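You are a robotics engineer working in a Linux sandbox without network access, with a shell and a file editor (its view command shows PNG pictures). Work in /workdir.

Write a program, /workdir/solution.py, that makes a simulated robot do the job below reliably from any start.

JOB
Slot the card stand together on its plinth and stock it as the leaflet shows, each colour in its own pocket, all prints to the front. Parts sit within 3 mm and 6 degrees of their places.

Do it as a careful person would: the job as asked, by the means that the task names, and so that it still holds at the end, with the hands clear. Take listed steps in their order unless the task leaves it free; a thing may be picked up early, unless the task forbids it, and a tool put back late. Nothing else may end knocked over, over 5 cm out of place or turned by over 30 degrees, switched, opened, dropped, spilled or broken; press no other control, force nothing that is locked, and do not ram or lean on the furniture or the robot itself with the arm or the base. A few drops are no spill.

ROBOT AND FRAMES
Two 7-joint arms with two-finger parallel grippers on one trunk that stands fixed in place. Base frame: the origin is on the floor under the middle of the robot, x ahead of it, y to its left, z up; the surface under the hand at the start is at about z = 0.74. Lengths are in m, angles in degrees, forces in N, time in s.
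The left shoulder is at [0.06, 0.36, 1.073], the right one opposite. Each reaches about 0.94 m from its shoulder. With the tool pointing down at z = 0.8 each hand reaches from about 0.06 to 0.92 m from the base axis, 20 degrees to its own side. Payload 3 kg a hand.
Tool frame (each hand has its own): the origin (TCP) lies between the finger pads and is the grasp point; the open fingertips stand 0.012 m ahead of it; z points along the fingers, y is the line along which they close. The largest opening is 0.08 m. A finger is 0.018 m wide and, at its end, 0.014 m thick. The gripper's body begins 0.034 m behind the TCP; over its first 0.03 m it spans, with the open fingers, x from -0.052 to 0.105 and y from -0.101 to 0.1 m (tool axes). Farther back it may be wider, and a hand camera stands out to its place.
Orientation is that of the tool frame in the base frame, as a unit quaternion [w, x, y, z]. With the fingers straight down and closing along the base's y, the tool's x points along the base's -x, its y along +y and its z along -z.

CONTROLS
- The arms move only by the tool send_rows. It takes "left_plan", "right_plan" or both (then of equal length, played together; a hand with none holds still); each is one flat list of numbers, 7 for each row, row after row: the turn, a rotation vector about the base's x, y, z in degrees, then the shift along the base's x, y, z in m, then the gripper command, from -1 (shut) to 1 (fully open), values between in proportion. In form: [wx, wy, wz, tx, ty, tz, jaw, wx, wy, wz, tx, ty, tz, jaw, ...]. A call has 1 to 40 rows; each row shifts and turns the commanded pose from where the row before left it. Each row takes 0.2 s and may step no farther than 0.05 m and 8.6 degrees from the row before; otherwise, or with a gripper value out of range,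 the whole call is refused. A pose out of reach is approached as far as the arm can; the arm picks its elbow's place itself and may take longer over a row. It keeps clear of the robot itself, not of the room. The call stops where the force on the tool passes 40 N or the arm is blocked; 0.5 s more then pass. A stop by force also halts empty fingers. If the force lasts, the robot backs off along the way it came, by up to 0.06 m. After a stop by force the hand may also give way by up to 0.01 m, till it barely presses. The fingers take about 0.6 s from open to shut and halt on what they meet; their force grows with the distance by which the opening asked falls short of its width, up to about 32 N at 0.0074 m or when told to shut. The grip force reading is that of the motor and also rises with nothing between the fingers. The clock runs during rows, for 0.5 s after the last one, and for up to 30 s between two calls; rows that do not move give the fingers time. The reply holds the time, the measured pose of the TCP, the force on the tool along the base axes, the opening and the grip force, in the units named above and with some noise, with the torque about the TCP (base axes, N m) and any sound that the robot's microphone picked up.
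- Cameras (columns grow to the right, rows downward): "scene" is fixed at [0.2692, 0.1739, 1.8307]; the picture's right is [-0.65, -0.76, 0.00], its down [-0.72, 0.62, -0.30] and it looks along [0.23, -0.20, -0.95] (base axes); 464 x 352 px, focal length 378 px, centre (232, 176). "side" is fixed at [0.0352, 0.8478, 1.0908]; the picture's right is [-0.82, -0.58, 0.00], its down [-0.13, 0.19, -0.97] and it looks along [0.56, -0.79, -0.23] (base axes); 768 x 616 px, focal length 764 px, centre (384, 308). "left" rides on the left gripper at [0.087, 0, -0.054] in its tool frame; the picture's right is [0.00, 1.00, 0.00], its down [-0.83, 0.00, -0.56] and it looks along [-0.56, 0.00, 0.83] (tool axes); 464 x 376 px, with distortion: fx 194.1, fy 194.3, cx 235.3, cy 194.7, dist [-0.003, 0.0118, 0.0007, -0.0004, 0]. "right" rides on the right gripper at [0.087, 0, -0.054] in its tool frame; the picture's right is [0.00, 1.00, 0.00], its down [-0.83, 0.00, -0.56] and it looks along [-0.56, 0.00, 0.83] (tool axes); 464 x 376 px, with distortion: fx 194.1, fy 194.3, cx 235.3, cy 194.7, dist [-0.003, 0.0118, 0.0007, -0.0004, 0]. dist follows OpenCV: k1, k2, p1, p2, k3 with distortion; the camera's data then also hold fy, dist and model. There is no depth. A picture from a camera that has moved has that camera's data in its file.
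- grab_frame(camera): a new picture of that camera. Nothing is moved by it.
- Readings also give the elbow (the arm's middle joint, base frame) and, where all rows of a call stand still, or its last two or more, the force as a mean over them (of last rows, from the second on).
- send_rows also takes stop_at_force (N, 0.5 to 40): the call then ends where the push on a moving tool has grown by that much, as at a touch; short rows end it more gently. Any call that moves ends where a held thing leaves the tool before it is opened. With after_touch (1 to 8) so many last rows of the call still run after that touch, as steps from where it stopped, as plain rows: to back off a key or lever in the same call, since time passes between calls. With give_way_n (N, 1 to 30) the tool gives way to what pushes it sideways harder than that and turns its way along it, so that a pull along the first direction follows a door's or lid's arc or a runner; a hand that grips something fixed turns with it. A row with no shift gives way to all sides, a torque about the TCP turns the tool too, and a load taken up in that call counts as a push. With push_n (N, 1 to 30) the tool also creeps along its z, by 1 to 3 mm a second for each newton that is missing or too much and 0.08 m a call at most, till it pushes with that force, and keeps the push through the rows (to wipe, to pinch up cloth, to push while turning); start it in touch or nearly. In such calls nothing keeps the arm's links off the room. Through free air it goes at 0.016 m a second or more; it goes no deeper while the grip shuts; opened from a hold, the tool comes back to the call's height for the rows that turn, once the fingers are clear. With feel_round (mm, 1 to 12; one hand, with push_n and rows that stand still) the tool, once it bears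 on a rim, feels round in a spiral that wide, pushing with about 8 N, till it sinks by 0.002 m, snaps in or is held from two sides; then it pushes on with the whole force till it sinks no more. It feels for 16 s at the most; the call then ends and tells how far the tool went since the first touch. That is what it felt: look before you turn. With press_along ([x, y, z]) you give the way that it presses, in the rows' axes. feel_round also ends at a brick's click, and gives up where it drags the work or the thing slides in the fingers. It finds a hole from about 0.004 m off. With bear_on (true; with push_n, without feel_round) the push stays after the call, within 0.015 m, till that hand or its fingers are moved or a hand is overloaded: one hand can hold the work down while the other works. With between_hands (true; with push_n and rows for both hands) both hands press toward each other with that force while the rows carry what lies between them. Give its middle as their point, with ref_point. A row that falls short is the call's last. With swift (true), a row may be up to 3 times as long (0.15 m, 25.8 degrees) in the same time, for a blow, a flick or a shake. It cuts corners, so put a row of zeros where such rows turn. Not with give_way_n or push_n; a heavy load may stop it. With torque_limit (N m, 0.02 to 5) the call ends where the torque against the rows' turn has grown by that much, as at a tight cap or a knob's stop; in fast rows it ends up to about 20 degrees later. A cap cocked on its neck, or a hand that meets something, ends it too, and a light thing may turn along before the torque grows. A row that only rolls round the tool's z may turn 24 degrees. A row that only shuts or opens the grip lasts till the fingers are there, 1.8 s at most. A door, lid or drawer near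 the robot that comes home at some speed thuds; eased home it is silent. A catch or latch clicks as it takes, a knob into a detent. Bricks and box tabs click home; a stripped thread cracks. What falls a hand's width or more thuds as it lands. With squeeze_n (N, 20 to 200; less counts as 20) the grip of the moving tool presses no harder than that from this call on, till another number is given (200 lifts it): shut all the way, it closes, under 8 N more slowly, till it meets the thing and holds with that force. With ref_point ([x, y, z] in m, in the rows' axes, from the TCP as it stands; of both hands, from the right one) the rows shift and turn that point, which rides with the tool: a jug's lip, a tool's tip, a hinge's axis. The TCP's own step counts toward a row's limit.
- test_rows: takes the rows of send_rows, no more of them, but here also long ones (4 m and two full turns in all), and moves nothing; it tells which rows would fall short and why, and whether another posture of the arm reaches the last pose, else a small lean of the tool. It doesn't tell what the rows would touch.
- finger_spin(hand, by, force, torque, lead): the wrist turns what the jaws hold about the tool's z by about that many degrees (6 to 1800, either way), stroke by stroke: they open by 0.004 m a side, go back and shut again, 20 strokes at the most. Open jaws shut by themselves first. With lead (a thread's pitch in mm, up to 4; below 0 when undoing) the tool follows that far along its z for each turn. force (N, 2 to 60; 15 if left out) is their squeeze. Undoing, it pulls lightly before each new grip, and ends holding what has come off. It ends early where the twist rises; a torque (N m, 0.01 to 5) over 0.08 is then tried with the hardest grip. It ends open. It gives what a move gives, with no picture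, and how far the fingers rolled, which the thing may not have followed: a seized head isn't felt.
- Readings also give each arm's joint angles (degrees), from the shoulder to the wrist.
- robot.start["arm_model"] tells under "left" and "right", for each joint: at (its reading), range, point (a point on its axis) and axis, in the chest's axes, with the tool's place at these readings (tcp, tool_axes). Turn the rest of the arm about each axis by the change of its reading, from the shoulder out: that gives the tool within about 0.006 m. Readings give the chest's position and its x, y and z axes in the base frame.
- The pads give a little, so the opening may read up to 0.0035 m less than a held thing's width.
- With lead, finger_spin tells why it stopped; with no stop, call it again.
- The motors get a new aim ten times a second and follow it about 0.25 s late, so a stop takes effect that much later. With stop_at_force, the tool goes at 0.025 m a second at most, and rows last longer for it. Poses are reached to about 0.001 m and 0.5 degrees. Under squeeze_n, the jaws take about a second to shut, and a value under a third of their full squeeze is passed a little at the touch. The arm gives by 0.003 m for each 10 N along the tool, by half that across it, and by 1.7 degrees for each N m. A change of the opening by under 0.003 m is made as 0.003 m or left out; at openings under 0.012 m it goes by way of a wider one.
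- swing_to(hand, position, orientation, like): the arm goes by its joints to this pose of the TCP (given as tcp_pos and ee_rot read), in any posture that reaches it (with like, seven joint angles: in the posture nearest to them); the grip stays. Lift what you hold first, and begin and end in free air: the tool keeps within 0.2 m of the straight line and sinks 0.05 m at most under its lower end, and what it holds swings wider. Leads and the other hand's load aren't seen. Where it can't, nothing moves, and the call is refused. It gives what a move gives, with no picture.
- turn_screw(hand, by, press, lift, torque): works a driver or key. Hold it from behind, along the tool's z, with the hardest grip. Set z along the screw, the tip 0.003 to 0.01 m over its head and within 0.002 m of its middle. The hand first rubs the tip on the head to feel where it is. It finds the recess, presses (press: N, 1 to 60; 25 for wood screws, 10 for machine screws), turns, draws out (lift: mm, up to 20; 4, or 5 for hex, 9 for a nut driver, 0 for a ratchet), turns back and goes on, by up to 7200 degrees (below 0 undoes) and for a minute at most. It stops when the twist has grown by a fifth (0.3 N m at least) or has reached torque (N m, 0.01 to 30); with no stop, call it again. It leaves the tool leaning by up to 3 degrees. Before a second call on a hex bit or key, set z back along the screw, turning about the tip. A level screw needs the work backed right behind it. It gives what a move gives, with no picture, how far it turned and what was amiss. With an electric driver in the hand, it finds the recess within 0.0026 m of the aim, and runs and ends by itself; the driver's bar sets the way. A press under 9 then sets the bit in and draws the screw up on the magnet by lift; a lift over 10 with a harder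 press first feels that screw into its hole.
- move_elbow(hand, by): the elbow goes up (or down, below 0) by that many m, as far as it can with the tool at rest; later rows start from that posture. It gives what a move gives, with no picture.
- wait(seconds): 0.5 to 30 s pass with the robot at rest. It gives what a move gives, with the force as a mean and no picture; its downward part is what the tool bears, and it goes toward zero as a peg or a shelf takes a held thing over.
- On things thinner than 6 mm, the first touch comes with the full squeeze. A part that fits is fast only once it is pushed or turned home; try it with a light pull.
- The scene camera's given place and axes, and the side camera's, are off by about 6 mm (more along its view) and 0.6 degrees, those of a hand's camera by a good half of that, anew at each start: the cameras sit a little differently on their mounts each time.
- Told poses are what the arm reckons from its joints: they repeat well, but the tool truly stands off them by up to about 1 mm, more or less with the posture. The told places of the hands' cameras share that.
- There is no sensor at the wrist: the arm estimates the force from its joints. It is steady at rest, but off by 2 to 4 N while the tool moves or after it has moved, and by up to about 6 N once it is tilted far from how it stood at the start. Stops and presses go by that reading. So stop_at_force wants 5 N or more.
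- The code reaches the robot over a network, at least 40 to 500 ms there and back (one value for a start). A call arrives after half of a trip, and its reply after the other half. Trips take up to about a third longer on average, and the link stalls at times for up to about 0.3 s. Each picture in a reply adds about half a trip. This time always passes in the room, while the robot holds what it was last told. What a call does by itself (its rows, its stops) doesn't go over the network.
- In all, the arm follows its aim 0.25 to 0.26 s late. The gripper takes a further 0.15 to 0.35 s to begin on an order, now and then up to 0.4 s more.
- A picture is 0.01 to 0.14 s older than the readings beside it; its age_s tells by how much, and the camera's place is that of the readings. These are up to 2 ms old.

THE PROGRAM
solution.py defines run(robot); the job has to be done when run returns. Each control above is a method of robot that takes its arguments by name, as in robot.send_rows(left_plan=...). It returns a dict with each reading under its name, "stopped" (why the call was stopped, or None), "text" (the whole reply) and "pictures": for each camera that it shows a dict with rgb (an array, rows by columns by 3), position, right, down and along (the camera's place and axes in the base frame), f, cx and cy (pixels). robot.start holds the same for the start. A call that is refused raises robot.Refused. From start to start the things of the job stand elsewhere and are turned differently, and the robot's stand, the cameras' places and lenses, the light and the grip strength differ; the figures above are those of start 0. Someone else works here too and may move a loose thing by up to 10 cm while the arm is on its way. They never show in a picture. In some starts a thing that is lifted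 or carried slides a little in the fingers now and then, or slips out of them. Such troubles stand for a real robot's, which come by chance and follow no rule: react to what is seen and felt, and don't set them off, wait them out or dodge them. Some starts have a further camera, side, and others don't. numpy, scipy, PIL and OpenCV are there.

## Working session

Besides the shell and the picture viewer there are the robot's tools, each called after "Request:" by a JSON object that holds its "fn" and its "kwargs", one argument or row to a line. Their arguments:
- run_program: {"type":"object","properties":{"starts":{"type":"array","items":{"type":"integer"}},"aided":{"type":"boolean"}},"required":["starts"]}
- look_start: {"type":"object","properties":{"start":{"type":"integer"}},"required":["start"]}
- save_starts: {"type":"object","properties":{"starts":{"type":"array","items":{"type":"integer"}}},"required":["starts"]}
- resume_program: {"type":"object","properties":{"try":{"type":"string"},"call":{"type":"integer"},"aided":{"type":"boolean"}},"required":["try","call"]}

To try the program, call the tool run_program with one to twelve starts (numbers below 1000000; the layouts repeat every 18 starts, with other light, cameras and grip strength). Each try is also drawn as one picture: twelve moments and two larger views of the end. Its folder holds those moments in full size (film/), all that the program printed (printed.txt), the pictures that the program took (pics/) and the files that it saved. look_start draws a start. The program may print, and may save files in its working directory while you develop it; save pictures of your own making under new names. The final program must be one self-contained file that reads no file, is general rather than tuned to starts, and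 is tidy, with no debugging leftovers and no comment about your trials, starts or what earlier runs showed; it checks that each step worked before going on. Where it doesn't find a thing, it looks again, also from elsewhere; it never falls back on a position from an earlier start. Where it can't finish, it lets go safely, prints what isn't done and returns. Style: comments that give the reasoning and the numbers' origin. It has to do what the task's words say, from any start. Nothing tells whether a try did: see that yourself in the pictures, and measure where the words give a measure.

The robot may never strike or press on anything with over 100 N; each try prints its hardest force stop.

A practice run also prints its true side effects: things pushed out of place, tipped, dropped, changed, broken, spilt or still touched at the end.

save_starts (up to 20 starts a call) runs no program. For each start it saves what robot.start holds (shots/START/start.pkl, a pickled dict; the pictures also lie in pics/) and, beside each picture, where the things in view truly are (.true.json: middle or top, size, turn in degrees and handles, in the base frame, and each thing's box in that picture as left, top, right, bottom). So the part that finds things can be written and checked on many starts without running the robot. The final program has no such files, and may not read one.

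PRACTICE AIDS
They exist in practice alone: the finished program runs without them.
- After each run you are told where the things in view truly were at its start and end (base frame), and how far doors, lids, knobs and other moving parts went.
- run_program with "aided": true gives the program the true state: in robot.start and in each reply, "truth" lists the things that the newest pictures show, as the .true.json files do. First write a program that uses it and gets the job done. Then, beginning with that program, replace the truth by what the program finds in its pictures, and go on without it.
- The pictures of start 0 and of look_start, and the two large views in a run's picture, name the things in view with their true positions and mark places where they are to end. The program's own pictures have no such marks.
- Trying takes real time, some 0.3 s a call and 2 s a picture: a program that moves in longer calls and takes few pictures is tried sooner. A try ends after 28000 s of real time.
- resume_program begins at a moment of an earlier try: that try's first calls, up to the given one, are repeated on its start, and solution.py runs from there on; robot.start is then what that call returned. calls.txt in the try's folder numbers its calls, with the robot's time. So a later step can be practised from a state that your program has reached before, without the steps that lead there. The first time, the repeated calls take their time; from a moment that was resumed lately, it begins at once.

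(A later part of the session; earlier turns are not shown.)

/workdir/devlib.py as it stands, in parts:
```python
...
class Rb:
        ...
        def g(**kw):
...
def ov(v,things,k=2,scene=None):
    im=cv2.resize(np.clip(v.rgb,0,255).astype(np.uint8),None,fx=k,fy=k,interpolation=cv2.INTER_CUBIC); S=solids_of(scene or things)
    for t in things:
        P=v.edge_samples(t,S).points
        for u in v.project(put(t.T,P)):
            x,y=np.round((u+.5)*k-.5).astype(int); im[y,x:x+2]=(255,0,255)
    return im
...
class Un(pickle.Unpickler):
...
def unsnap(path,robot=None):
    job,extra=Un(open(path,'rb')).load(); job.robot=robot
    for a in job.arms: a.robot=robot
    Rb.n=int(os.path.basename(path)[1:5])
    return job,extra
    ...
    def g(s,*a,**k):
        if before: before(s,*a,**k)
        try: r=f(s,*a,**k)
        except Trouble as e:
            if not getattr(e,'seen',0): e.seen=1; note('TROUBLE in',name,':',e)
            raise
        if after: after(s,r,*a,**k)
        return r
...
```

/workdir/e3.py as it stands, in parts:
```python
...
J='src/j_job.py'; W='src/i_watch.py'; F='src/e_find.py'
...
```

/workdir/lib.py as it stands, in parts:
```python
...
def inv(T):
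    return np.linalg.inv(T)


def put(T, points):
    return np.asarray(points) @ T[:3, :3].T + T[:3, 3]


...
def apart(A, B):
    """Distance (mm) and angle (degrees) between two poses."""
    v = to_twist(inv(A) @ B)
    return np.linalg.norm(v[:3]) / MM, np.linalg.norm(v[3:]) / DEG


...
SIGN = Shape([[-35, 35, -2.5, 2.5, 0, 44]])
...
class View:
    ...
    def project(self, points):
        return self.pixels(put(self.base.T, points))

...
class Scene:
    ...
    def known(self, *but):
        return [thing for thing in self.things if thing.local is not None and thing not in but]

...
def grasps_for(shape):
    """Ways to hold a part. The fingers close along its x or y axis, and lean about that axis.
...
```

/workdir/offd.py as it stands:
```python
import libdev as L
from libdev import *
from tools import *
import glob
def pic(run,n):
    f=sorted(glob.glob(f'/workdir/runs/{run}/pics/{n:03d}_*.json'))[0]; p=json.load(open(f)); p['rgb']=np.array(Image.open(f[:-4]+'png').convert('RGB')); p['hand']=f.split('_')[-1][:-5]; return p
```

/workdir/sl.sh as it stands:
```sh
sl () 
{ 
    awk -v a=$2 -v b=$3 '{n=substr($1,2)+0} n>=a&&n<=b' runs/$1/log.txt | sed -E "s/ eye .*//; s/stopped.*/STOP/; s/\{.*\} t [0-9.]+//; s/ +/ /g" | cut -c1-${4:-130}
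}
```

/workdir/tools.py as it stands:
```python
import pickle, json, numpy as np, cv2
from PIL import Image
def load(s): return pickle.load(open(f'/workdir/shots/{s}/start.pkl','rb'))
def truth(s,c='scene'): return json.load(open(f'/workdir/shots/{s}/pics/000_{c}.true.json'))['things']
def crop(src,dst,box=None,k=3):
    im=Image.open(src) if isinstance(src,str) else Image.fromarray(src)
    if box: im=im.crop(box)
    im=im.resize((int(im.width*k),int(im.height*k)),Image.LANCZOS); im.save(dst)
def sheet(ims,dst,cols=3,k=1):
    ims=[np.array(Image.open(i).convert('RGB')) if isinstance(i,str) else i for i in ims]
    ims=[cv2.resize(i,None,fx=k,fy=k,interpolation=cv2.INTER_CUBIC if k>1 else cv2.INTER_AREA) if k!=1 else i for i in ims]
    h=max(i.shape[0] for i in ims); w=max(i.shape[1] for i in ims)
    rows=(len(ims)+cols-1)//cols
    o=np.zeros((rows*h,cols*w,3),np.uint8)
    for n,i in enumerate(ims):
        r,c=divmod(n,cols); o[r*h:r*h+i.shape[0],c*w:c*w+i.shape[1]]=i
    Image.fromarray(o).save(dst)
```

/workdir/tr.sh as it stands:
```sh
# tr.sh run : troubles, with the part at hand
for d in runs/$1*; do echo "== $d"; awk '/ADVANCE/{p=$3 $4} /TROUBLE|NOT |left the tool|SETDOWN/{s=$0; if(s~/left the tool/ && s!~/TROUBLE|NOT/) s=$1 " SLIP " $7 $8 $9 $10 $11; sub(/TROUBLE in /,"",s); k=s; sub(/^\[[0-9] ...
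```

Request:
{"fn": "run_program", "kwargs": {
  "starts": [36,37,38,40,42,43,44,45,46,47,48,49]
}}

```text
start 36: the program ran to its end; ended at 1392 s after 622 calls; force stops 0; side effects: none; picture: runs/023_start36/film.png
truly, at the start (base frame, m): card stand plinth middle [0.516, -0.044, 0.748], turned -94.0 degrees; price sign middle [0.38, 0.315, 0.77], turned -72.0 degrees; low cross board middle [0.423, 0.329, 0.777], turned -72.0 degrees; cross board middle [0.466, 0.342, 0.792], turned -72.0 degrees; cross board middle [0.509, 0.356, 0.792], turned -72.0 degrees; tall cross board middle [0.552, 0.37, 0.797], turned -72.0 degrees; stepped cheek middle [0.595, 0.384, 0.802], turned -72.0 degrees; stepped cheek middle [0.637, 0.398, 0.802], turned -72.0 degrees; pocket shelf middle [0.3, -0.325, 0.773], turned -87.0 degrees; pocket shelf middle [0.404, -0.31, 0.778], turned -90.0 degrees; pocket shelf middle [0.463, -0.31, 0.778], turned -90.0 degrees; note card pack middle [0.578, -0.366, 0.798], turned -90.0 degrees; note card pack middle [0.632, -0.24, 0.798], turned 72.0 degrees; note card pack middle [0.522, -0.366, 0.798], turned -90.0 degrees; note card pack middle [0.7, -0.311, 0.79], turned -121.0 degrees; note card pack middle [0.578, -0.254, 0.798], turned -90.0 degrees
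truly, at the end (base frame, m): card stand plinth middle [0.517, -0.044, 0.748], turned -94.0 degrees; price sign middle [0.443, -0.039, 0.767], turned -94.0 degrees; low cross board middle [0.474, -0.041, 0.787], turned -94.0 degrees; cross board middle [0.51, -0.044, 0.802], turned -94.0 degrees; cross board middle [0.546, -0.046, 0.832], turned -94.0 degrees; tall cross board middle [0.581, -0.048, 0.867], turned -94.0 degrees; stepped cheek middle [0.523, -0.115, 0.799], turned -4.0 degrees; stepped cheek middle [0.533, 0.025, 0.799], turned -4.0 degrees; pocket shelf middle [0.491, -0.043, 0.812], turned 86.0 degrees; pocket shelf middle [0.564, -0.047, 0.872], turned 86.0 degrees; pocket shelf middle [0.528, -0.045, 0.842], turned -94.0 degrees; note card pack middle [0.494, 0.002, 0.837], turned -94.0 degrees; note card pack middle [0.489, -0.085, 0.837], turned -94.0 degrees; note card pack middle [0.53, -0.002, 0.867], turned -93.0 degrees; note card pack middle [0.525, -0.089, 0.867], turned -95.0 degrees; note card pack middle [0.567, -0.004, 0.897], turned -95.0 degrees

start 37: the program did not end by itself; ended at 80 s after 50 calls; force stops 0; side effects: none; picture: runs/023_start37/film.png
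truly, at the start (base frame, m): card stand plinth middle [0.528, -0.066, 0.748], turned -90.0 degrees; price sign middle [0.383, 0.251, 0.77], turned -96.0 degrees; low cross board middle [0.428, 0.246, 0.777], turned -96.0 degrees; cross board middle [0.473, 0.241, 0.792], turned -96.0 degrees; cross board middle [0.518, 0.236, 0.792], turned -96.0 degrees; tall cross board middle [0.562, 0.231, 0.797], turned -96.0 degrees; stepped cheek middle [0.607, 0.226, 0.802], turned -96.0 degrees; stepped cheek middle [0.652, 0.221, 0.802], turned -96.0 degrees; pocket shelf middle [0.345, -0.36, 0.778], turned -90.0 degrees; pocket shelf middle [0.404, -0.36, 0.778], turned -90.0 degrees; pocket shelf middle [0.463, -0.36, 0.778], turned -90.0 degrees; note card pack middle [0.624, -0.543, 0.752], turned -2.0 degrees; note card pack middle [0.701, -0.405, 0.79], turned 46.0 degrees; note card pack middle [0.525, -0.472, 0.798], turned 75.0 degrees; note card pack middle [0.791, -0.304, 0.79], turned 0.0 degrees; note card pack middle [0.578, -0.304, 0.798], turned -90.0 degrees
truly, at the end (base frame, m): card stand plinth middle [0.528, -0.066, 0.748], turned -90.0 degrees; price sign middle [0.383, 0.251, 0.77], turned -96.0 degrees; low cross board middle [0.428, 0.246, 0.777], turned -96.0 degrees; cross board middle [0.473, 0.241, 0.792], turned -96.0 degrees; cross board middle [0.518, 0.236, 0.792], turned -96.0 degrees; tall cross board middle [0.562, 0.231, 0.797], turned -96.0 degrees; stepped cheek middle [0.607, 0.226, 0.802], turned -96.0 degrees; stepped cheek middle [0.652, 0.221, 0.802], turned -96.0 degrees; pocket shelf middle [0.345, -0.36, 0.778], turned -90.0 degrees; pocket shelf middle [0.404, -0.36, 0.778], turned -90.0 degrees; pocket shelf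 middle [0.463, -0.36, 0.778], turned -90.0 degrees; note card pack middle [0.624, -0.543, 0.752], turned -2.0 degrees; note card pack middle [0.701, -0.405, 0.79], turned 46.0 degrees; note card pack middle [0.525, -0.472, 0.798], turned 75.0 degrees; note card pack middle [0.791, -0.304, 0.79], turned 0.0 degrees; note card pack middle [0.578, -0.304, 0.798], turned -90.0 degrees

start 38: the program ran to its end; ended at 1352 s after 635 calls; force stops 0; side effects: none; picture: runs/023_start38/film.png
truly, at the start (base frame, m): card stand plinth middle [0.618, -0.04, 0.748], turned -95.0 degrees; price sign middle [0.48, 0.283, 0.77], turned -70.0 degrees; low cross board middle [0.522, 0.298, 0.777], turned -70.0 degrees; cross board middle [0.564, 0.314, 0.792], turned -70.0 degrees; cross board middle [0.607, 0.329, 0.792], turned -70.0 degrees; tall cross board middle [0.649, 0.344, 0.797], turned -70.0 degrees; stepped cheek middle [0.691, 0.359, 0.802], turned -70.0 degrees; stepped cheek middle [0.734, 0.374, 0.802], turned -70.0 degrees; pocket shelf middle [0.455, -0.375, 0.778], turned -86.0 degrees; pocket shelf middle [0.504, -0.31, 0.778], turned -90.0 degrees; pocket shelf middle [0.572, -0.337, 0.778], turned -94.0 degrees; note card pack middle [0.796, -0.441, 0.79], turned -54.0 degrees; note card pack middle [0.804, -0.347, 0.79], turned 29.0 degrees; note card pack middle [0.622, -0.366, 0.798], turned -90.0 degrees; note card pack middle [0.813, -0.219, 0.768], turned 50.0 degrees; note card pack middle [0.678, -0.254, 0.798], turned -90.0 degrees
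truly, at the end (base frame, m): card stand plinth middle [0.617, -0.04, 0.748], turned -95.0 degrees; price sign middle [0.543, -0.034, 0.767], turned -95.0 degrees; low cross board middle [0.574, -0.036, 0.787], turned -95.0 degrees; cross board middle [0.61, -0.04, 0.802], turned -95.0 degrees; cross board middle [0.646, -0.043, 0.832], turned -95.0 degrees; tall cross board middle [0.681, -0.046, 0.867], turned -95.0 degrees; stepped cheek middle [0.621, -0.111, 0.799], turned -5.0 degrees; stepped cheek middle [0.634, 0.028, 0.799], turned -5.0 degrees; pocket shelf middle [0.628, -0.041, 0.842], turned 85.0 degrees; pocket shelf middle [0.663, -0.045, 0.872], turned -95.0 degrees; pocket shelf middle [0.592, -0.039, 0.812], turned -96.0 degrees; note card pack middle [0.596, 0.005, 0.837], turned -95.0 degrees; note card pack middle [0.588, -0.084, 0.837], turned -96.0 degrees; note card pack middle [0.632, 0.001, 0.867], turned -96.0 degrees; note card pack middle [0.625, -0.085, 0.867], turned -96.0 degrees; note card pack middle [0.668, -0.002, 0.897], turned -96.0 degrees

start 40: the program ran to its end; ended at 1967 s after 890 calls; force stops 0; side effects: none; picture: runs/023_start40/film.png
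truly, at the start (base frame, m): card stand plinth middle [0.472, -0.012, 0.748], turned -88.0 degrees; price sign middle [0.31, 0.23, 0.77], turned -78.0 degrees; low cross board middle [0.354, 0.239, 0.777], turned -78.0 degrees; cross board middle [0.398, 0.248, 0.792], turned -78.0 degrees; cross board middle [0.442, 0.258, 0.792], turned -78.0 degrees; tall cross board middle [0.486, 0.267, 0.797], turned -78.0 degrees; stepped cheek middle [0.53, 0.276, 0.802], turned -78.0 degrees; stepped cheek middle [0.574, 0.285, 0.802], turned -78.0 degrees; pocket shelf middle [0.293, -0.37, 0.778], turned 79.0 degrees; pocket shelf middle [0.359, -0.321, 0.778], turned -90.0 degrees; pocket shelf middle [0.418, -0.322, 0.778], turned -90.0 degrees; note card pack middle [0.615, -0.512, 0.752], turned -136.0 degrees; note card pack middle [0.678, -0.275, 0.752], turned 70.0 degrees; note card pack middle [0.476, -0.378, 0.798], turned -90.0 degrees; note card pack middle [0.675, -0.382, 0.752], turned 69.0 degrees; note card pack middle [0.53, -0.204, 0.798], turned 104.0 degrees
truly, at the end (base frame, m): card stand plinth middle [0.472, -0.013, 0.748], turned -88.0 degrees; price sign middle [0.398, -0.015, 0.767], turned -88.0 degrees; low cross board middle [0.429, -0.014, 0.787], turned -88.0 degrees; cross board middle [0.465, -0.013, 0.802], turned -88.0 degrees; cross board middle [0.501, -0.012, 0.832], turned -88.0 degrees; tall cross board middle [0.537, -0.01, 0.867], turned -88.0 degrees; stepped cheek middle [0.486, -0.082, 0.799], turned 2.0 degrees; stepped cheek middle [0.481, 0.058, 0.799], turned 2.0 degrees; pocket shelf middle [0.447, -0.013, 0.812], turned -88.0 degrees; pocket shelf middle [0.519, -0.011, 0.872], turned 92.0 degrees; pocket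 shelf middle [0.484, -0.012, 0.842], turned 92.0 degrees; note card pack middle [0.446, 0.032, 0.837], turned -88.0 degrees; note card pack middle [0.449, -0.057, 0.837], turned -88.0 degrees; note card pack middle [0.48, 0.03, 0.867], turned -87.0 degrees; note card pack middle [0.485, -0.056, 0.867], turned -88.0 degrees; note card pack middle [0.516, 0.032, 0.897], turned -88.0 degrees

start 42: the program did not end by itself; ended at 75 s after 50 calls; force stops 0; side effects: none; picture: runs/023_start42/film.png
truly, at the start (base frame, m): card stand plinth middle [0.571, 0.018, 0.748], turned -87.0 degrees; price sign middle [0.414, 0.271, 0.77], turned -74.0 degrees; low cross board middle [0.457, 0.283, 0.777], turned -74.0 degrees; cross board middle [0.5, 0.296, 0.792], turned -74.0 degrees; cross board middle [0.544, 0.308, 0.792], turned -74.0 degrees; tall cross board middle [0.587, 0.321, 0.797], turned -74.0 degrees; stepped cheek middle [0.63, 0.333, 0.802], turned -74.0 degrees; stepped cheek middle [0.673, 0.346, 0.802], turned -74.0 degrees; pocket shelf middle [0.395, -0.26, 0.778], turned -90.0 degrees; pocket shelf middle [0.454, -0.26, 0.778], turned -90.0 degrees; pocket shelf middle [0.513, -0.26, 0.778], turned -90.0 degrees; note card pack middle [0.746, -0.39, 0.79], turned 136.0 degrees; note card pack middle [0.766, -0.283, 0.79], turned 149.0 degrees; note card pack middle [0.572, -0.316, 0.798], turned -90.0 degrees; note card pack middle [0.724, -0.161, 0.796], turned -163.0 degrees; note card pack middle [0.628, -0.204, 0.798], turned -90.0 degrees
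truly, at the end (base frame, m): card stand plinth middle [0.571, 0.018, 0.748], turned -87.0 degrees; price sign middle [0.414, 0.271, 0.77], turned -74.0 degrees; low cross board middle [0.457, 0.283, 0.777], turned -74.0 degrees; cross board middle [0.5, 0.296, 0.792], turned -74.0 degrees; cross board middle [0.544, 0.308, 0.792], turned -74.0 degrees; tall cross board middle [0.587, 0.321, 0.797], turned -74.0 degrees; stepped cheek middle [0.63, 0.333, 0.802], turned -74.0 degrees; stepped cheek middle [0.673, 0.346, 0.802], turned -74.0 degrees; pocket shelf middle [0.395, -0.26, 0.778], turned -90.0 degrees; pocket shelf middle [0.454, -0.26, 0.778], turned -90.0 degrees; pocket shelf middle [0.513, -0.26, 0.778], turned -90.0 degrees; note card pack middle [0.746, -0.39, 0.79], turned 136.0 degrees; note card pack middle [0.766, -0.283, 0.79], turned 149.0 degrees; note card pack middle [0.572, -0.316, 0.798], turned -90.0 degrees; note card pack middle [0.724, -0.161, 0.796], turned -163.0 degrees; note card pack middle [0.628, -0.204, 0.798], turned -90.0 degrees

start 43: the program ran to its end; ended at 506 s after 263 calls; force stops 0; side effects: none; picture: runs/023_start43/film.png
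truly, at the start (base frame, m): card stand plinth middle [0.458, -0.002, 0.748], turned -102.0 degrees; price sign middle [0.315, 0.293, 0.77], turned -76.0 degrees; low cross board middle [0.358, 0.304, 0.777], turned -76.0 degrees; cross board middle [0.402, 0.314, 0.792], turned -76.0 degrees; cross board middle [0.446, 0.325, 0.792], turned -76.0 degrees; tall cross board middle [0.489, 0.336, 0.797], turned -76.0 degrees; stepped cheek middle [0.533, 0.347, 0.802], turned -76.0 degrees; stepped cheek middle [0.577, 0.357, 0.802], turned -76.0 degrees; pocket shelf middle [0.295, -0.31, 0.778], turned -90.0 degrees; pocket shelf middle [0.354, -0.31, 0.778], turned -90.0 degrees; pocket shelf middle [0.413, -0.31, 0.778], turned -90.0 degrees; note card pack middle [0.539, -0.397, 0.798], turned 96.0 degrees; note card pack middle [0.587, -0.335, 0.798], turned -81.0 degrees; note card pack middle [0.472, -0.366, 0.798], turned -90.0 degrees; note card pack middle [0.738, -0.367, 0.79], turned 32.0 degrees; note card pack middle [0.528, -0.254, 0.798], turned -90.0 degrees
truly, at the end (base frame, m): card stand plinth middle [0.459, -0.003, 0.748], turned -103.0 degrees; price sign middle [0.37, 0.205, 0.77], turned -38.0 degrees; low cross board middle [0.417, 0.006, 0.787], turned -103.0 degrees; cross board middle [0.452, -0.002, 0.802], turned -103.0 degrees; cross board middle [0.454, 0.298, 0.766], turned -32.0 degrees; tall cross board middle [0.433, 0.384, 0.797], turned -37.0 degrees; stepped cheek middle [0.454, -0.075, 0.799], turned -13.0 degrees; stepped cheek middle [0.486, 0.062, 0.799], turned -13.0 degrees; pocket shelf middle [0.295, -0.31, 0.778], turned -90.0 degrees; pocket shelf middle [0.354, -0.31, 0.778], turned -90.0 degrees; pocket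 shelf middle [0.413, -0.31, 0.778], turned -90.0 degrees; note card pack middle [0.539, -0.397, 0.798], turned 96.0 degrees; note card pack middle [0.587, -0.335, 0.798], turned -81.0 degrees; note card pack middle [0.472, -0.366, 0.798], turned -90.0 degrees; note card pack middle [0.738, -0.367, 0.79], turned 32.0 degrees; note card pack middle [0.528, -0.254, 0.798], turned -90.0 degrees
Stopped, since there is no way to grasp the board 3. Not in place: price sign, board 3, board 4, shelf 1, shelf 2, shelf 3, pink pack, red pack, yellow pack, green pack, blue pack, purple pack.

start 44: the program ran to its end; ended at 2230 s after 1155 calls; force stops 0; side effects: none; picture: runs/023_start44/film.png
truly, at the start (base frame, m): card stand plinth middle [0.457, 0.035, 0.748], turned -95.0 degrees; price sign middle [0.324, 0.374, 0.77], turned -91.0 degrees; low cross board middle [0.369, 0.373, 0.777], turned -91.0 degrees; cross board middle [0.414, 0.372, 0.792], turned -91.0 degrees; cross board middle [0.459, 0.371, 0.792], turned -91.0 degrees; tall cross board middle [0.504, 0.369, 0.797], turned -91.0 degrees; stepped cheek middle [0.549, 0.368, 0.802], turned -91.0 degrees; stepped cheek middle [0.594, 0.367, 0.802], turned -91.0 degrees; pocket shelf middle [0.288, -0.308, 0.778], turned -89.0 degrees; pocket shelf middle [0.354, -0.26, 0.778], turned -90.0 degrees; pocket shelf middle [0.417, -0.24, 0.778], turned -79.0 degrees; note card pack middle [0.547, -0.447, 0.79], turned -71.0 degrees; note card pack middle [0.67, -0.212, 0.752], turned 98.0 degrees; note card pack middle [0.472, -0.316, 0.798], turned -90.0 degrees; note card pack middle [0.551, -0.111, 0.79], turned 180.0 degrees; note card pack middle [0.528, -0.204, 0.798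], turned -90.0 degrees
truly, at the end (base frame, m): card stand plinth middle [0.458, 0.035, 0.748], turned -95.0 degrees; price sign middle [0.396, -0.18, 0.75], turned -90.0 degrees; low cross board middle [0.415, 0.038, 0.787], turned -95.0 degrees; cross board middle [0.451, 0.035, 0.802], turned 85.0 degrees; cross board middle [0.487, 0.032, 0.832], turned 85.0 degrees; tall cross board middle [0.523, 0.029, 0.867], turned 85.0 degrees; stepped cheek middle [0.463, -0.036, 0.799], turned -5.0 degrees; stepped cheek middle [0.475, 0.103, 0.799], turned -5.0 degrees; pocket shelf middle [0.433, 0.036, 0.812], turned 85.0 degrees; pocket shelf middle [0.505, 0.031, 0.872], turned 85.0 degrees; pocket shelf middle [0.47, 0.035, 0.842], turned -95.0 degrees; note card pack middle [0.547, -0.447, 0.79], turned -71.0 degrees; note card pack middle [0.67, -0.212, 0.752], turned 98.0 degrees; note card pack middle [0.472, -0.316, 0.798], turned -90.0 degrees; note card pack middle [0.551, -0.111, 0.79], turned 180.0 degrees; note card pack middle [0.528, -0.204, 0.798], turned -90.0 degrees
Stopped, since the price sign is not to be found. Not in place: price sign, pink pack, red pack, yellow pack, green pack, blue pack, purple pack.

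start 45: the program ran to its end; ended at 1359 s after 664 calls; force stops 0; side effects: none; picture: runs/023_start45/film.png
truly, at the start (base frame, m): card stand plinth middle [0.514, 0.102, 0.748], turned -87.0 degrees; price sign middle [0.358, 0.397, 0.77], turned -99.0 degrees; low cross board middle [0.403, 0.39, 0.777], turned -99.0 degrees; cross board middle [0.447, 0.383, 0.792], turned -99.0 degrees; cross board middle [0.492, 0.376, 0.792], turned -99.0 degrees; tall cross board middle [0.536, 0.369, 0.797], turned -99.0 degrees; stepped cheek middle [0.581, 0.362, 0.802], turned -99.0 degrees; stepped cheek middle [0.625, 0.356, 0.802], turned -99.0 degrees; pocket shelf middle [0.329, -0.284, 0.778], turned 105.0 degrees; pocket shelf middle [0.404, -0.26, 0.778], turned -90.0 degrees; pocket shelf middle [0.463, -0.26, 0.778], turned -90.0 degrees; note card pack middle [0.552, -0.443, 0.79], turned -148.0 degrees; note card pack middle [0.642, -0.18, 0.798], turned 139.0 degrees; note card pack middle [0.522, -0.316, 0.798], turned -90.0 degrees; note card pack middle [0.653, -0.297, 0.798], turned 14.0 degrees; note card pack middle [0.578, -0.204, 0.798], turned -90.0 degrees
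truly, at the end (base frame, m): card stand plinth middle [0.513, 0.102, 0.748], turned -87.0 degrees; price sign middle [0.439, 0.098, 0.767], turned -87.0 degrees; low cross board middle [0.471, 0.1, 0.787], turned -87.0 degrees; cross board middle [0.507, 0.101, 0.802], turned -87.0 degrees; cross board middle [0.543, 0.103, 0.832], turned -87.0 degrees; tall cross board middle [0.579, 0.105, 0.867], turned -87.0 degrees; stepped cheek middle [0.528, 0.032, 0.799], turned 3.0 degrees; stepped cheek middle [0.522, 0.172, 0.799], turned 3.0 degrees; pocket shelf middle [0.49, 0.1, 0.812], turned -87.0 degrees; pocket shelf middle [0.561, 0.104, 0.872], turned -88.0 degrees; pocket shelf middle [0.524, 0.101, 0.842], turned -87.0 degrees; note card pack middle [0.486, 0.144, 0.837], turned -87.0 degrees; note card pack middle [0.491, 0.057, 0.837], turned -88.0 degrees; note card pack middle [0.523, 0.147, 0.867], turned -87.0 degrees; note card pack middle [0.526, 0.059, 0.867], turned -87.0 degrees; note card pack middle [0.558, 0.148, 0.897], turned -88.0 degrees

start 46: the program ran to its end; ended at 1217 s after 717 calls; force stops 0; side effects: none; picture: runs/023_start46/film.png
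truly, at the start (base frame, m): card stand plinth middle [0.508, 0.081, 0.748], turned -93.0 degrees; price sign middle [0.382, 0.449, 0.77], turned -100.0 degrees; low cross board middle [0.427, 0.441, 0.777], turned -100.0 degrees; cross board middle [0.471, 0.434, 0.792], turned -100.0 degrees; cross board middle [0.515, 0.426, 0.792], turned -100.0 degrees; tall cross board middle [0.56, 0.419, 0.797], turned -100.0 degrees; stepped cheek middle [0.604, 0.411, 0.802], turned -100.0 degrees; stepped cheek middle [0.648, 0.404, 0.802], turned -100.0 degrees; pocket shelf middle [0.319, -0.251, 0.777], turned -106.0 degrees; pocket shelf middle [0.404, -0.21, 0.778], turned -90.0 degrees; pocket shelf middle [0.463, -0.21, 0.778], turned -90.0 degrees; note card pack middle [0.579, -0.221, 0.798], turned -107.0 degrees; note card pack middle [0.619, -0.06, 0.79], turned 4.0 degrees; note card pack middle [0.522, -0.266, 0.798], turned -90.0 degrees; note card pack middle [0.704, -0.221, 0.756], turned 142.0 degrees; note card pack middle [0.592, -0.132, 0.798], turned -153.0 degrees
truly, at the end (base frame, m): card stand plinth middle [0.509, 0.08, 0.748], turned -93.0 degrees; price sign middle [0.435, 0.084, 0.767], turned -93.0 degrees; low cross board middle [0.466, 0.082, 0.787], turned -93.0 degrees; cross board middle [0.502, 0.081, 0.802], turned -93.0 degrees; cross board middle [0.538, 0.079, 0.832], turned -93.0 degrees; tall cross board middle [0.574, 0.077, 0.867], turned -93.0 degrees; stepped cheek middle [0.517, 0.01, 0.799], turned -3.0 degrees; stepped cheek middle [0.523, 0.15, 0.799], turned -3.0 degrees; pocket shelf middle [0.484, 0.081, 0.812], turned 87.0 degrees; pocket shelf middle [0.555, 0.078, 0.872], turned -93.0 degrees; pocket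 shelf middle [0.52, 0.08, 0.842], turned -93.0 degrees; note card pack middle [0.486, 0.127, 0.837], turned -93.0 degrees; note card pack middle [0.481, 0.038, 0.837], turned -93.0 degrees; note card pack middle [0.522, 0.124, 0.867], turned -94.0 degrees; note card pack middle [0.518, 0.034, 0.867], turned -93.0 degrees; note card pack middle [0.559, 0.121, 0.897], turned -93.0 degrees

start 47: the program did not end by itself; ended at 87 s after 49 calls; force stops 0; side effects: none; picture: runs/023_start47/film.png
truly, at the start (base frame, m): card stand plinth middle [0.508, 0.077, 0.748], turned -92.0 degrees; price sign middle [0.371, 0.397, 0.77], turned -105.0 degrees; low cross board middle [0.415, 0.385, 0.777], turned -105.0 degrees; cross board middle [0.458, 0.374, 0.792], turned -105.0 degrees; cross board middle [0.502, 0.362, 0.792], turned -105.0 degrees; tall cross board middle [0.545, 0.35, 0.797], turned -105.0 degrees; stepped cheek middle [0.589, 0.339, 0.802], turned -105.0 degrees; stepped cheek middle [0.632, 0.327, 0.802], turned -105.0 degrees; pocket shelf middle [0.345, -0.21, 0.778], turned -90.0 degrees; pocket shelf middle [0.404, -0.21, 0.778], turned -90.0 degrees; pocket shelf middle [0.463, -0.21, 0.778], turned -90.0 degrees; note card pack middle [0.555, -0.375, 0.765], turned -55.0 degrees; note card pack middle [0.641, -0.176, 0.798], turned 122.0 degrees; note card pack middle [0.457, -0.4, 0.752], turned 163.0 degrees; note card pack middle [0.77, -0.279, 0.79], turned -70.0 degrees; note card pack middle [0.578, -0.154, 0.798], turned -90.0 degrees
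truly, at the end (base frame, m): card stand plinth middle [0.508, 0.077, 0.748], turned -92.0 degrees; price sign middle [0.371, 0.397, 0.77], turned -105.0 degrees; low cross board middle [0.415, 0.385, 0.777], turned -105.0 degrees; cross board middle [0.458, 0.374, 0.792], turned -105.0 degrees; cross board middle [0.502, 0.362, 0.792], turned -105.0 degrees; tall cross board middle [0.545, 0.35, 0.797], turned -105.0 degrees; stepped cheek middle [0.589, 0.339, 0.802], turned -105.0 degrees; stepped cheek middle [0.632, 0.327, 0.802], turned -105.0 degrees; pocket shelf middle [0.345, -0.21, 0.778], turned -90.0 degrees; pocket shelf middle [0.404, -0.21, 0.778], turned -90.0 degrees; pocket shelf middle [0.463, -0.21, 0.778], turned -90.0 degrees; note card pack middle [0.555, -0.375, 0.765], turned -55.0 degrees; note card pack middle [0.641, -0.176, 0.798], turned 122.0 degrees; note card pack middle [0.457, -0.4, 0.752], turned 163.0 degrees; note card pack middle [0.77, -0.279, 0.79], turned -70.0 degrees; note card pack middle [0.578, -0.154, 0.798], turned -90.0 degrees

start 48: the program ran to its end; ended at 1541 s after 705 calls; force stops 0; side effects: none; picture: runs/023_start48/film.png
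truly, at the start (base frame, m): card stand plinth middle [0.57, -0.022, 0.748], turned -84.0 degrees; price sign middle [0.435, 0.31, 0.77], turned -100.0 degrees; low cross board middle [0.479, 0.302, 0.777], turned -100.0 degrees; cross board middle [0.523, 0.294, 0.792], turned -100.0 degrees; cross board middle [0.568, 0.286, 0.792], turned -100.0 degrees; tall cross board middle [0.612, 0.278, 0.797], turned -100.0 degrees; stepped cheek middle [0.656, 0.27, 0.802], turned -100.0 degrees; stepped cheek middle [0.7, 0.263, 0.802], turned -100.0 degrees; pocket shelf middle [0.395, -0.31, 0.778], turned -90.0 degrees; pocket shelf middle [0.454, -0.31, 0.778], turned -90.0 degrees; pocket shelf middle [0.513, -0.31, 0.778], turned -90.0 degrees; note card pack middle [0.669, -0.458, 0.79], turned -157.0 degrees; note card pack middle [0.739, -0.328, 0.79], turned -100.0 degrees; note card pack middle [0.558, -0.473, 0.79], turned -146.0 degrees; note card pack middle [0.648, -0.355, 0.798], turned -131.0 degrees; note card pack middle [0.615, -0.132, 0.764], turned 7.0 degrees
truly, at the end (base frame, m): card stand plinth middle [0.57, -0.022, 0.748], turned -84.0 degrees; price sign middle [0.496, -0.03, 0.767], turned -84.0 degrees; low cross board middle [0.527, -0.026, 0.787], turned -84.0 degrees; cross board middle [0.563, -0.023, 0.802], turned -84.0 degrees; cross board middle [0.599, -0.019, 0.832], turned -84.0 degrees; tall cross board middle [0.635, -0.015, 0.867], turned -84.0 degrees; stepped cheek middle [0.588, -0.091, 0.799], turned 6.0 degrees; stepped cheek middle [0.574, 0.049, 0.799], turned 6.0 degrees; pocket shelf middle [0.545, -0.024, 0.812], turned 96.0 degrees; pocket shelf middle [0.617, -0.017, 0.872], turned -84.0 degrees; pocket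 shelf middle [0.581, -0.021, 0.842], turned -84.0 degrees; note card pack middle [0.541, 0.019, 0.837], turned -84.0 degrees; note card pack middle [0.549, -0.069, 0.837], turned 96.0 degrees; note card pack middle [0.576, 0.024, 0.867], turned -84.0 degrees; note card pack middle [0.585, -0.064, 0.867], turned -85.0 degrees; note card pack middle [0.612, 0.027, 0.897], turned -84.0 degrees
Stopped, since there is no way to grasp the yellow pack. Not in place: see above.

start 49: the program ran to its end; ended at 2475 s after 1189 calls; force stops 0; side effects: none; picture: runs/023_start49/film.png
truly, at the start (base frame, m): card stand plinth middle [0.516, 0.065, 0.748], turned -90.0 degrees; price sign middle [0.387, 0.319, 0.77], turned -77.0 degrees; low cross board middle [0.431, 0.329, 0.777], turned -77.0 degrees; cross board middle [0.475, 0.339, 0.792], turned -77.0 degrees; cross board middle [0.519, 0.349, 0.792], turned -77.0 degrees; tall cross board middle [0.563, 0.359, 0.797], turned -77.0 degrees; stepped cheek middle [0.607, 0.369, 0.802], turned -77.0 degrees; stepped cheek middle [0.65, 0.378, 0.802], turned -77.0 degrees; pocket shelf middle [0.304, -0.164, 0.774], turned -97.0 degrees; pocket shelf middle [0.404, -0.21, 0.778], turned -90.0 degrees; pocket shelf middle [0.463, -0.21, 0.778], turned -90.0 degrees; note card pack middle [0.598, -0.399, 0.752], turned -133.0 degrees; note card pack middle [0.701, -0.143, 0.768], turned -89.0 degrees; note card pack middle [0.522, -0.266, 0.798], turned -90.0 degrees; note card pack middle [0.733, -0.25, 0.79], turned 60.0 degrees; note card pack middle [0.578, -0.154, 0.798], turned -90.0 degrees
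truly, at the end (base frame, m): card stand plinth middle [0.516, 0.066, 0.748], turned -90.0 degrees; price sign middle [0.445, 0.068, 0.758], turned -88.0 degrees; low cross board middle [0.474, 0.066, 0.787], turned -90.0 degrees; cross board middle [0.51, 0.065, 0.802], turned -90.0 degrees; cross board middle [0.546, 0.065, 0.832], turned -90.0 degrees; tall cross board middle [0.582, 0.066, 0.867], turned -90.0 degrees; stepped cheek middle [0.528, -0.004, 0.799], turned 0.0 degrees; stepped cheek middle [0.527, 0.136, 0.799], turned 0.0 degrees; pocket shelf middle [0.564, 0.065, 0.872], turned 90.0 degrees; pocket shelf middle [0.528, 0.066, 0.842], turned 90.0 degrees; pocket shelf middle [0.491, 0.066, 0.812], turned -90.0 degrees; note card pack middle [0.598, -0.399, 0.752], turned -133.0 degrees; note card pack middle [0.701, -0.143, 0.768], turned -89.0 degrees; note card pack middle [0.522, -0.266, 0.798], turned -90.0 degrees; note card pack middle [0.733, -0.25, 0.79], turned 60.0 degrees; note card pack middle [0.578, -0.154, 0.798], turned -90.0 degrees
Stopped, since the price sign is not to be found. Not in place: price sign, pink pack, red pack, yellow pack, green pack, blue pack, purple pack.
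```

```bash
cd /workdir; for s in 37 42 47; do echo == $s; tail -n 3 runs/023_start$s/log.txt | cut -c1-200; cat runs/023_start$s/printed.txt | tail -5; tail -n 2 runs/023_start$s/calls.txt | cut -c1-200; done; bash tr.sh 023 100 12; free -m
```

```text
== 37
[50]     fit 8 plinth:0.88/2387 | plinth[ 1.56  0.78 -0.   -0.   -0.    0.25] Mount[-0.47  0.81 -0.27  0.11  0.29  0.02] Mount[-0.82 -1.17 -3.77 -0.19 -0.29  0.11]
[50]     fit 8 plinth:0.68/2326 | plinth[-7.93 12.2  -0.    0.   -0.   -0.22] Mount[-1.58 -1.62  6.45 -0.11  0.63 -0.33] Mount[-1.03 -1.35  2.35 -0.01 -0.19 -0.18]
[50]     fit 8 plinth:0.99/2377 | plinth[ 0.04 -0.04 -0.04  0.08  0.01  0.  ] Mount[ 0.34 -0.9  -0.18 -0.21 -0.08 -0.03] Mount[-0.06  0.49  0.38  0.09  0.02  0.01]
49 79.4 s swing_to
50 79.5 s grab_frame
== 42
[50]     fit 8 plinth:0.96/2245 | plinth[-0.43 -3.33 -0.    0.    0.   -0.29] Mount[-0.46  4.    3.86 -0.08  0.28 -0.08] Mount[-1.97 -2.25  3.84  0.29  0.21 -0.38]
[50]     fit 8 plinth:0.47/2399 | plinth[ 6.03 -1.17  0.    0.   -0.    0.49] Mount[ 2.41  2.56  1.03  2.42 -0.21  0.67] Mount[ 2.78 14.93 -8.82  2.26 -1.05 -0.15]
[50]     fit 8 plinth:0.99/2244 | plinth[-0.05 -0.14  0.04  0.08  0.07  0.06] Mount[ 1.17 -0.23  0.24 -0.09 -0.2  -0.01] Mount[ 0.06 -0.87  0.33 -0.16  0.01  0.08]
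49 75.1 s swing_to
50 75.2 s grab_frame
== 47
[49]     fit 8 plinth:0.94/2322 | plinth[ 1.43  0.38  0.   -0.   -0.    0.88] Mount[-0.91  0.43 -5.35 -0.07 -0.09  0.86] Mount[-1.61  0.14 -3.91 -0.38 -0.01  0.73]
[49]     fit 8 plinth:0.46/2104 | plinth[ 0.93  2.83 -0.    0.    0.   -0.64] Mount[  2.79 -11.62  21.47  -1.16  -0.13  -0.77] Mount[18.61 -2.31  9.74  1.28 -1.8  -3.07]
[49]     fit 8 plinth:0.97/2324 | plinth[ 0.06  0.    0.09 -0.03 -0.02 -0.04] Mount[ 0.35 -0.28  0.03 -0.05 -0.08 -0.08] Mount[-0.47  0.25  0.15  0.06  0.1   0.02]
48 86.2 s swing_to
49 86.4 s grab_frame
== runs/023_start36
== runs/023_start37
== runs/023_start38
redpack [512]   SETDOWN red pack [ 0.58 -0.39  0.8 ] [0. 0. 1.]
== runs/023_start40
yellowpack [453]   SETDOWN green pack [ 0.41 -0.24  0.8 ] [0. 0. 1.]
yellowpack [474] pick : stopped in row 9 (right hand): the arm was blocked (forearm on something outside)
yellowpack [484] pick : stopped in row 8 (right hand): the arm was blocked
yellowpack [508] pick : stopped in row 9 (right hand): the arm was blocked (forearm on something outside)
yellowpack [532] pick : stopped in row 8 (right hand): the arm was blocked (forearm on something outside)
yellowpack [545]   SETDOWN yellow pack [ 0.56 -0.25  0.8 ] [0. 0. 1.]
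yellowpack [569]   SETDOWN yellow pack [ 0.56 -0.34  0.79] [-1.  0.  0.]
yellowpack [588]   SETDOWN yellow pack [ 0.56 -0.25  0.79] [-1.  0.  0.]
yellowpack [612]   SETDOWN yellow pack [ 0.56 -0.34  0.8 ] [0. 0. 1.]
redpack [701]   SETDOWN red pack [ 0.56 -0.33  0.8 ] [0. 0. 1.]
greenpack [759] SLIP [413.8-242.51010.2]F
greenpack [759] insert : stopped in row 4 (right hand): the held thing left the tool
== runs/023_start42
== runs/023_start43
board3 [201] SLIP [445.4325.1955.8]F[-1.8,
board3 [201] insert : stopped in row 3 (left hand): the held thing left the tool
board3 [221] pick : the fingers missed the board 3
board3 [262] next_move : there is no way to grasp the board 3
== runs/023_start44
pricesign [378]   SETDOWN price sign [ 0.32 -0.25  0.75] [0. 0. 1.]
pricesign [389] set_down : there is no free way for the left hand
pricesign [389]   SETDOWN price sign [ 0.32 -0.25  0.75] [0. 0. 1.]
pricesign [557] insert : the price sign does not go in
pricesign [558]   SETDOWN price sign [ 0.38 -0.18  0.75] [0. 0. 1.]
pricesign [650] search : the price sign is not to be found
== runs/023_start45
pricesign [368]   SETDOWN price sign [ 0.37 -0.18  0.75] [0. 0. 1.]
bluepack [509] SLIP [520.6-314.7880.7]F
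bluepack [509] pick : stopped in row 4 (right hand): the held thing left the tool
== runs/023_start46
pinkpack [433] SLIP [580.-221.21017.3]F
pinkpack [433] insert : stopped in row 4 (right hand): the held thing left the tool
redpack [565]   SETDOWN red pack [ 0.47 -0.3   0.8 ] [0. 0. 1.]
redpack [589]   SETDOWN red pack [ 0.38 -0.27  0.79] [1. 0. 0.]
== runs/023_start47
== runs/023_start48
cheek1 [68]   SETDOWN green pack [0.43 0.14 0.79] [0. 0. 1.]
cheek1 [88] SLIP [650.7235.7957.6]F[1.2,
cheek1 [88] insert : stopped in row 3 (left hand): the held thing left the tool
yellowpack [703] next_move : there is no way to grasp the yellow pack
== runs/023_start49
pricesign [567] search : the price sign is not to be found
               total        used        free      shared  buff/cache   available
Mem:            3984         370        3415          13         436        3613
Swap:              0           0           0
```

```bash
cd /workdir; . ./sl.sh; sl 023_start49 383 383 110 | grep -o "price sign:[0-9./]*"; grep -n "REL\|TROUBLE\|TAPS\|RIVAL\|SEARCH\|FIND\|pick \|SETDOWN\|NOWATCH" runs/023_start44/log.txt | sed -E "s/ eye .*//; s/ +/ /g" | awk -F'[][]' '$2>360 && $2<600' | cut -d: -f2- | cut -c1-130 | head -30; cat > t21.py <<'E'
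from offd import *
import sys,re
L.note=lambda *a:None
rows=[]
for a in sys.argv[1:]:
    run,call=a.split(':'); f=glob.glob(f'runs/{run}/s{int(call):04d}_m_*.pkl')[0]; J,V=unsnap(f); t=J.scene.sign
    t.local=inv(min(grasps_for(SIGN),key=lambda g:np.hypot(*apart(inv(g.T),t.local)*np.array([.3,1]))).T); ims=[]
    for v in V[:2]:
        k=2 if not ims else 4
        c=((v.project(put(t.T,t.shape.middle))+.5)*k).astype(int)
        im=np.pad(ov(v,[t],k,J.scene.known()),((300,300),(300,300),(0,0))); ims.append(im[c[1]+170:c[1]+430,c[0]+130:c[0]+470])
    rows.append(np.hstack(ims+[0*ims[0]]*(2-len(ims))))
cv2.imwrite('v/a.png',np.vstack(rows)[...,::-1])
E
ls runs/023_start44/*m_price* | head -4
```

```text
price sign:0.81/105
price sign:0.89/131
[366] REL shelf 3 [ 0.38 -0.52 0.01 -0.06 -0.05 -0.12]
[371] pick price sign left cost 2.8 w 70 open 80 at [ 0. 0. 34.] dir [ 0. -0.42 -0.91] lean [-0.42 0.01 -0.91]
[378] SETDOWN price sign [ 0.32 -0.25 0.75] [0. 0. 1.]
[389] TROUBLE in set_down : there is no free way for the left hand
[389] SETDOWN price sign [ 0.32 -0.25 0.75] [0. 0. 1.]
[396] RIVAL price sign [ 0. 1.3 -3.18 0. -0.05 0.08]
[404] pick price sign left cost 3.3 w 70 open 80 at [ 0. 0. 34.] dir [-0. 0.57 -0.82] lean [ 0.5 -0.29 -0.82]
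[423] RIVAL price sign [ 0.01 4.48 -1.08 7. 0. 0.03]
[423] REL price sign [-0.69 4.39 31.67 6.89 0.08 0.08]
[427] RIVAL price sign [-0. 4.62 -0.52 6.99 0.03 0.11]
[427] REL price sign [ 0.36 2.63 19.43 7.26 0.04 0.11]
[431] REL price sign [ 1.27 0.71 9.99 0.52 -0.32 0.03]
[431] TAPS price sign 10.2
[460] REL price sign [-0.62 -2.66 19.98 0.18 -0.1 -0.12]
[464] REL price sign [-0.23 -0.33 7.9 0.18 -0.07 -0.27]
[464] TAPS price sign 7.9
[493] REL price sign [-0.37 -2.97 19.98 -0.28 -0.14 -0.21]
[497] REL price sign [ 0.56 0.66 9.8 0.5 0.03 -0.25]
[497] TAPS price sign 9.8
[526] REL price sign [-0.12 -2.94 19.98 0.06 -0.12 -0.08]
[530] REL price sign [ 1.39 1.63 10.09 0.63 -0.26 -0.13]
[530] TAPS price sign 10.3
[557] TROUBLE in insert : the price sign does not go in
[558] SETDOWN price sign [ 0.38 -0.18 0.75] [0. 0. 1.]
[578] SEARCH price sign
[588] FIND price sign False 
[596] FIND price sign False 
runs/023_start44/s0423_m_pricesign.pkl
runs/023_start44/s0427_m_pricesign.pkl
runs/023_start44/s0431_m_pricesign.pkl
runs/023_start44/s0460_m_pricesign.pkl
```

```bash
cd /workdir; python t21.py 023_start49:383 023_start44:423
```

```text
(no output)
```

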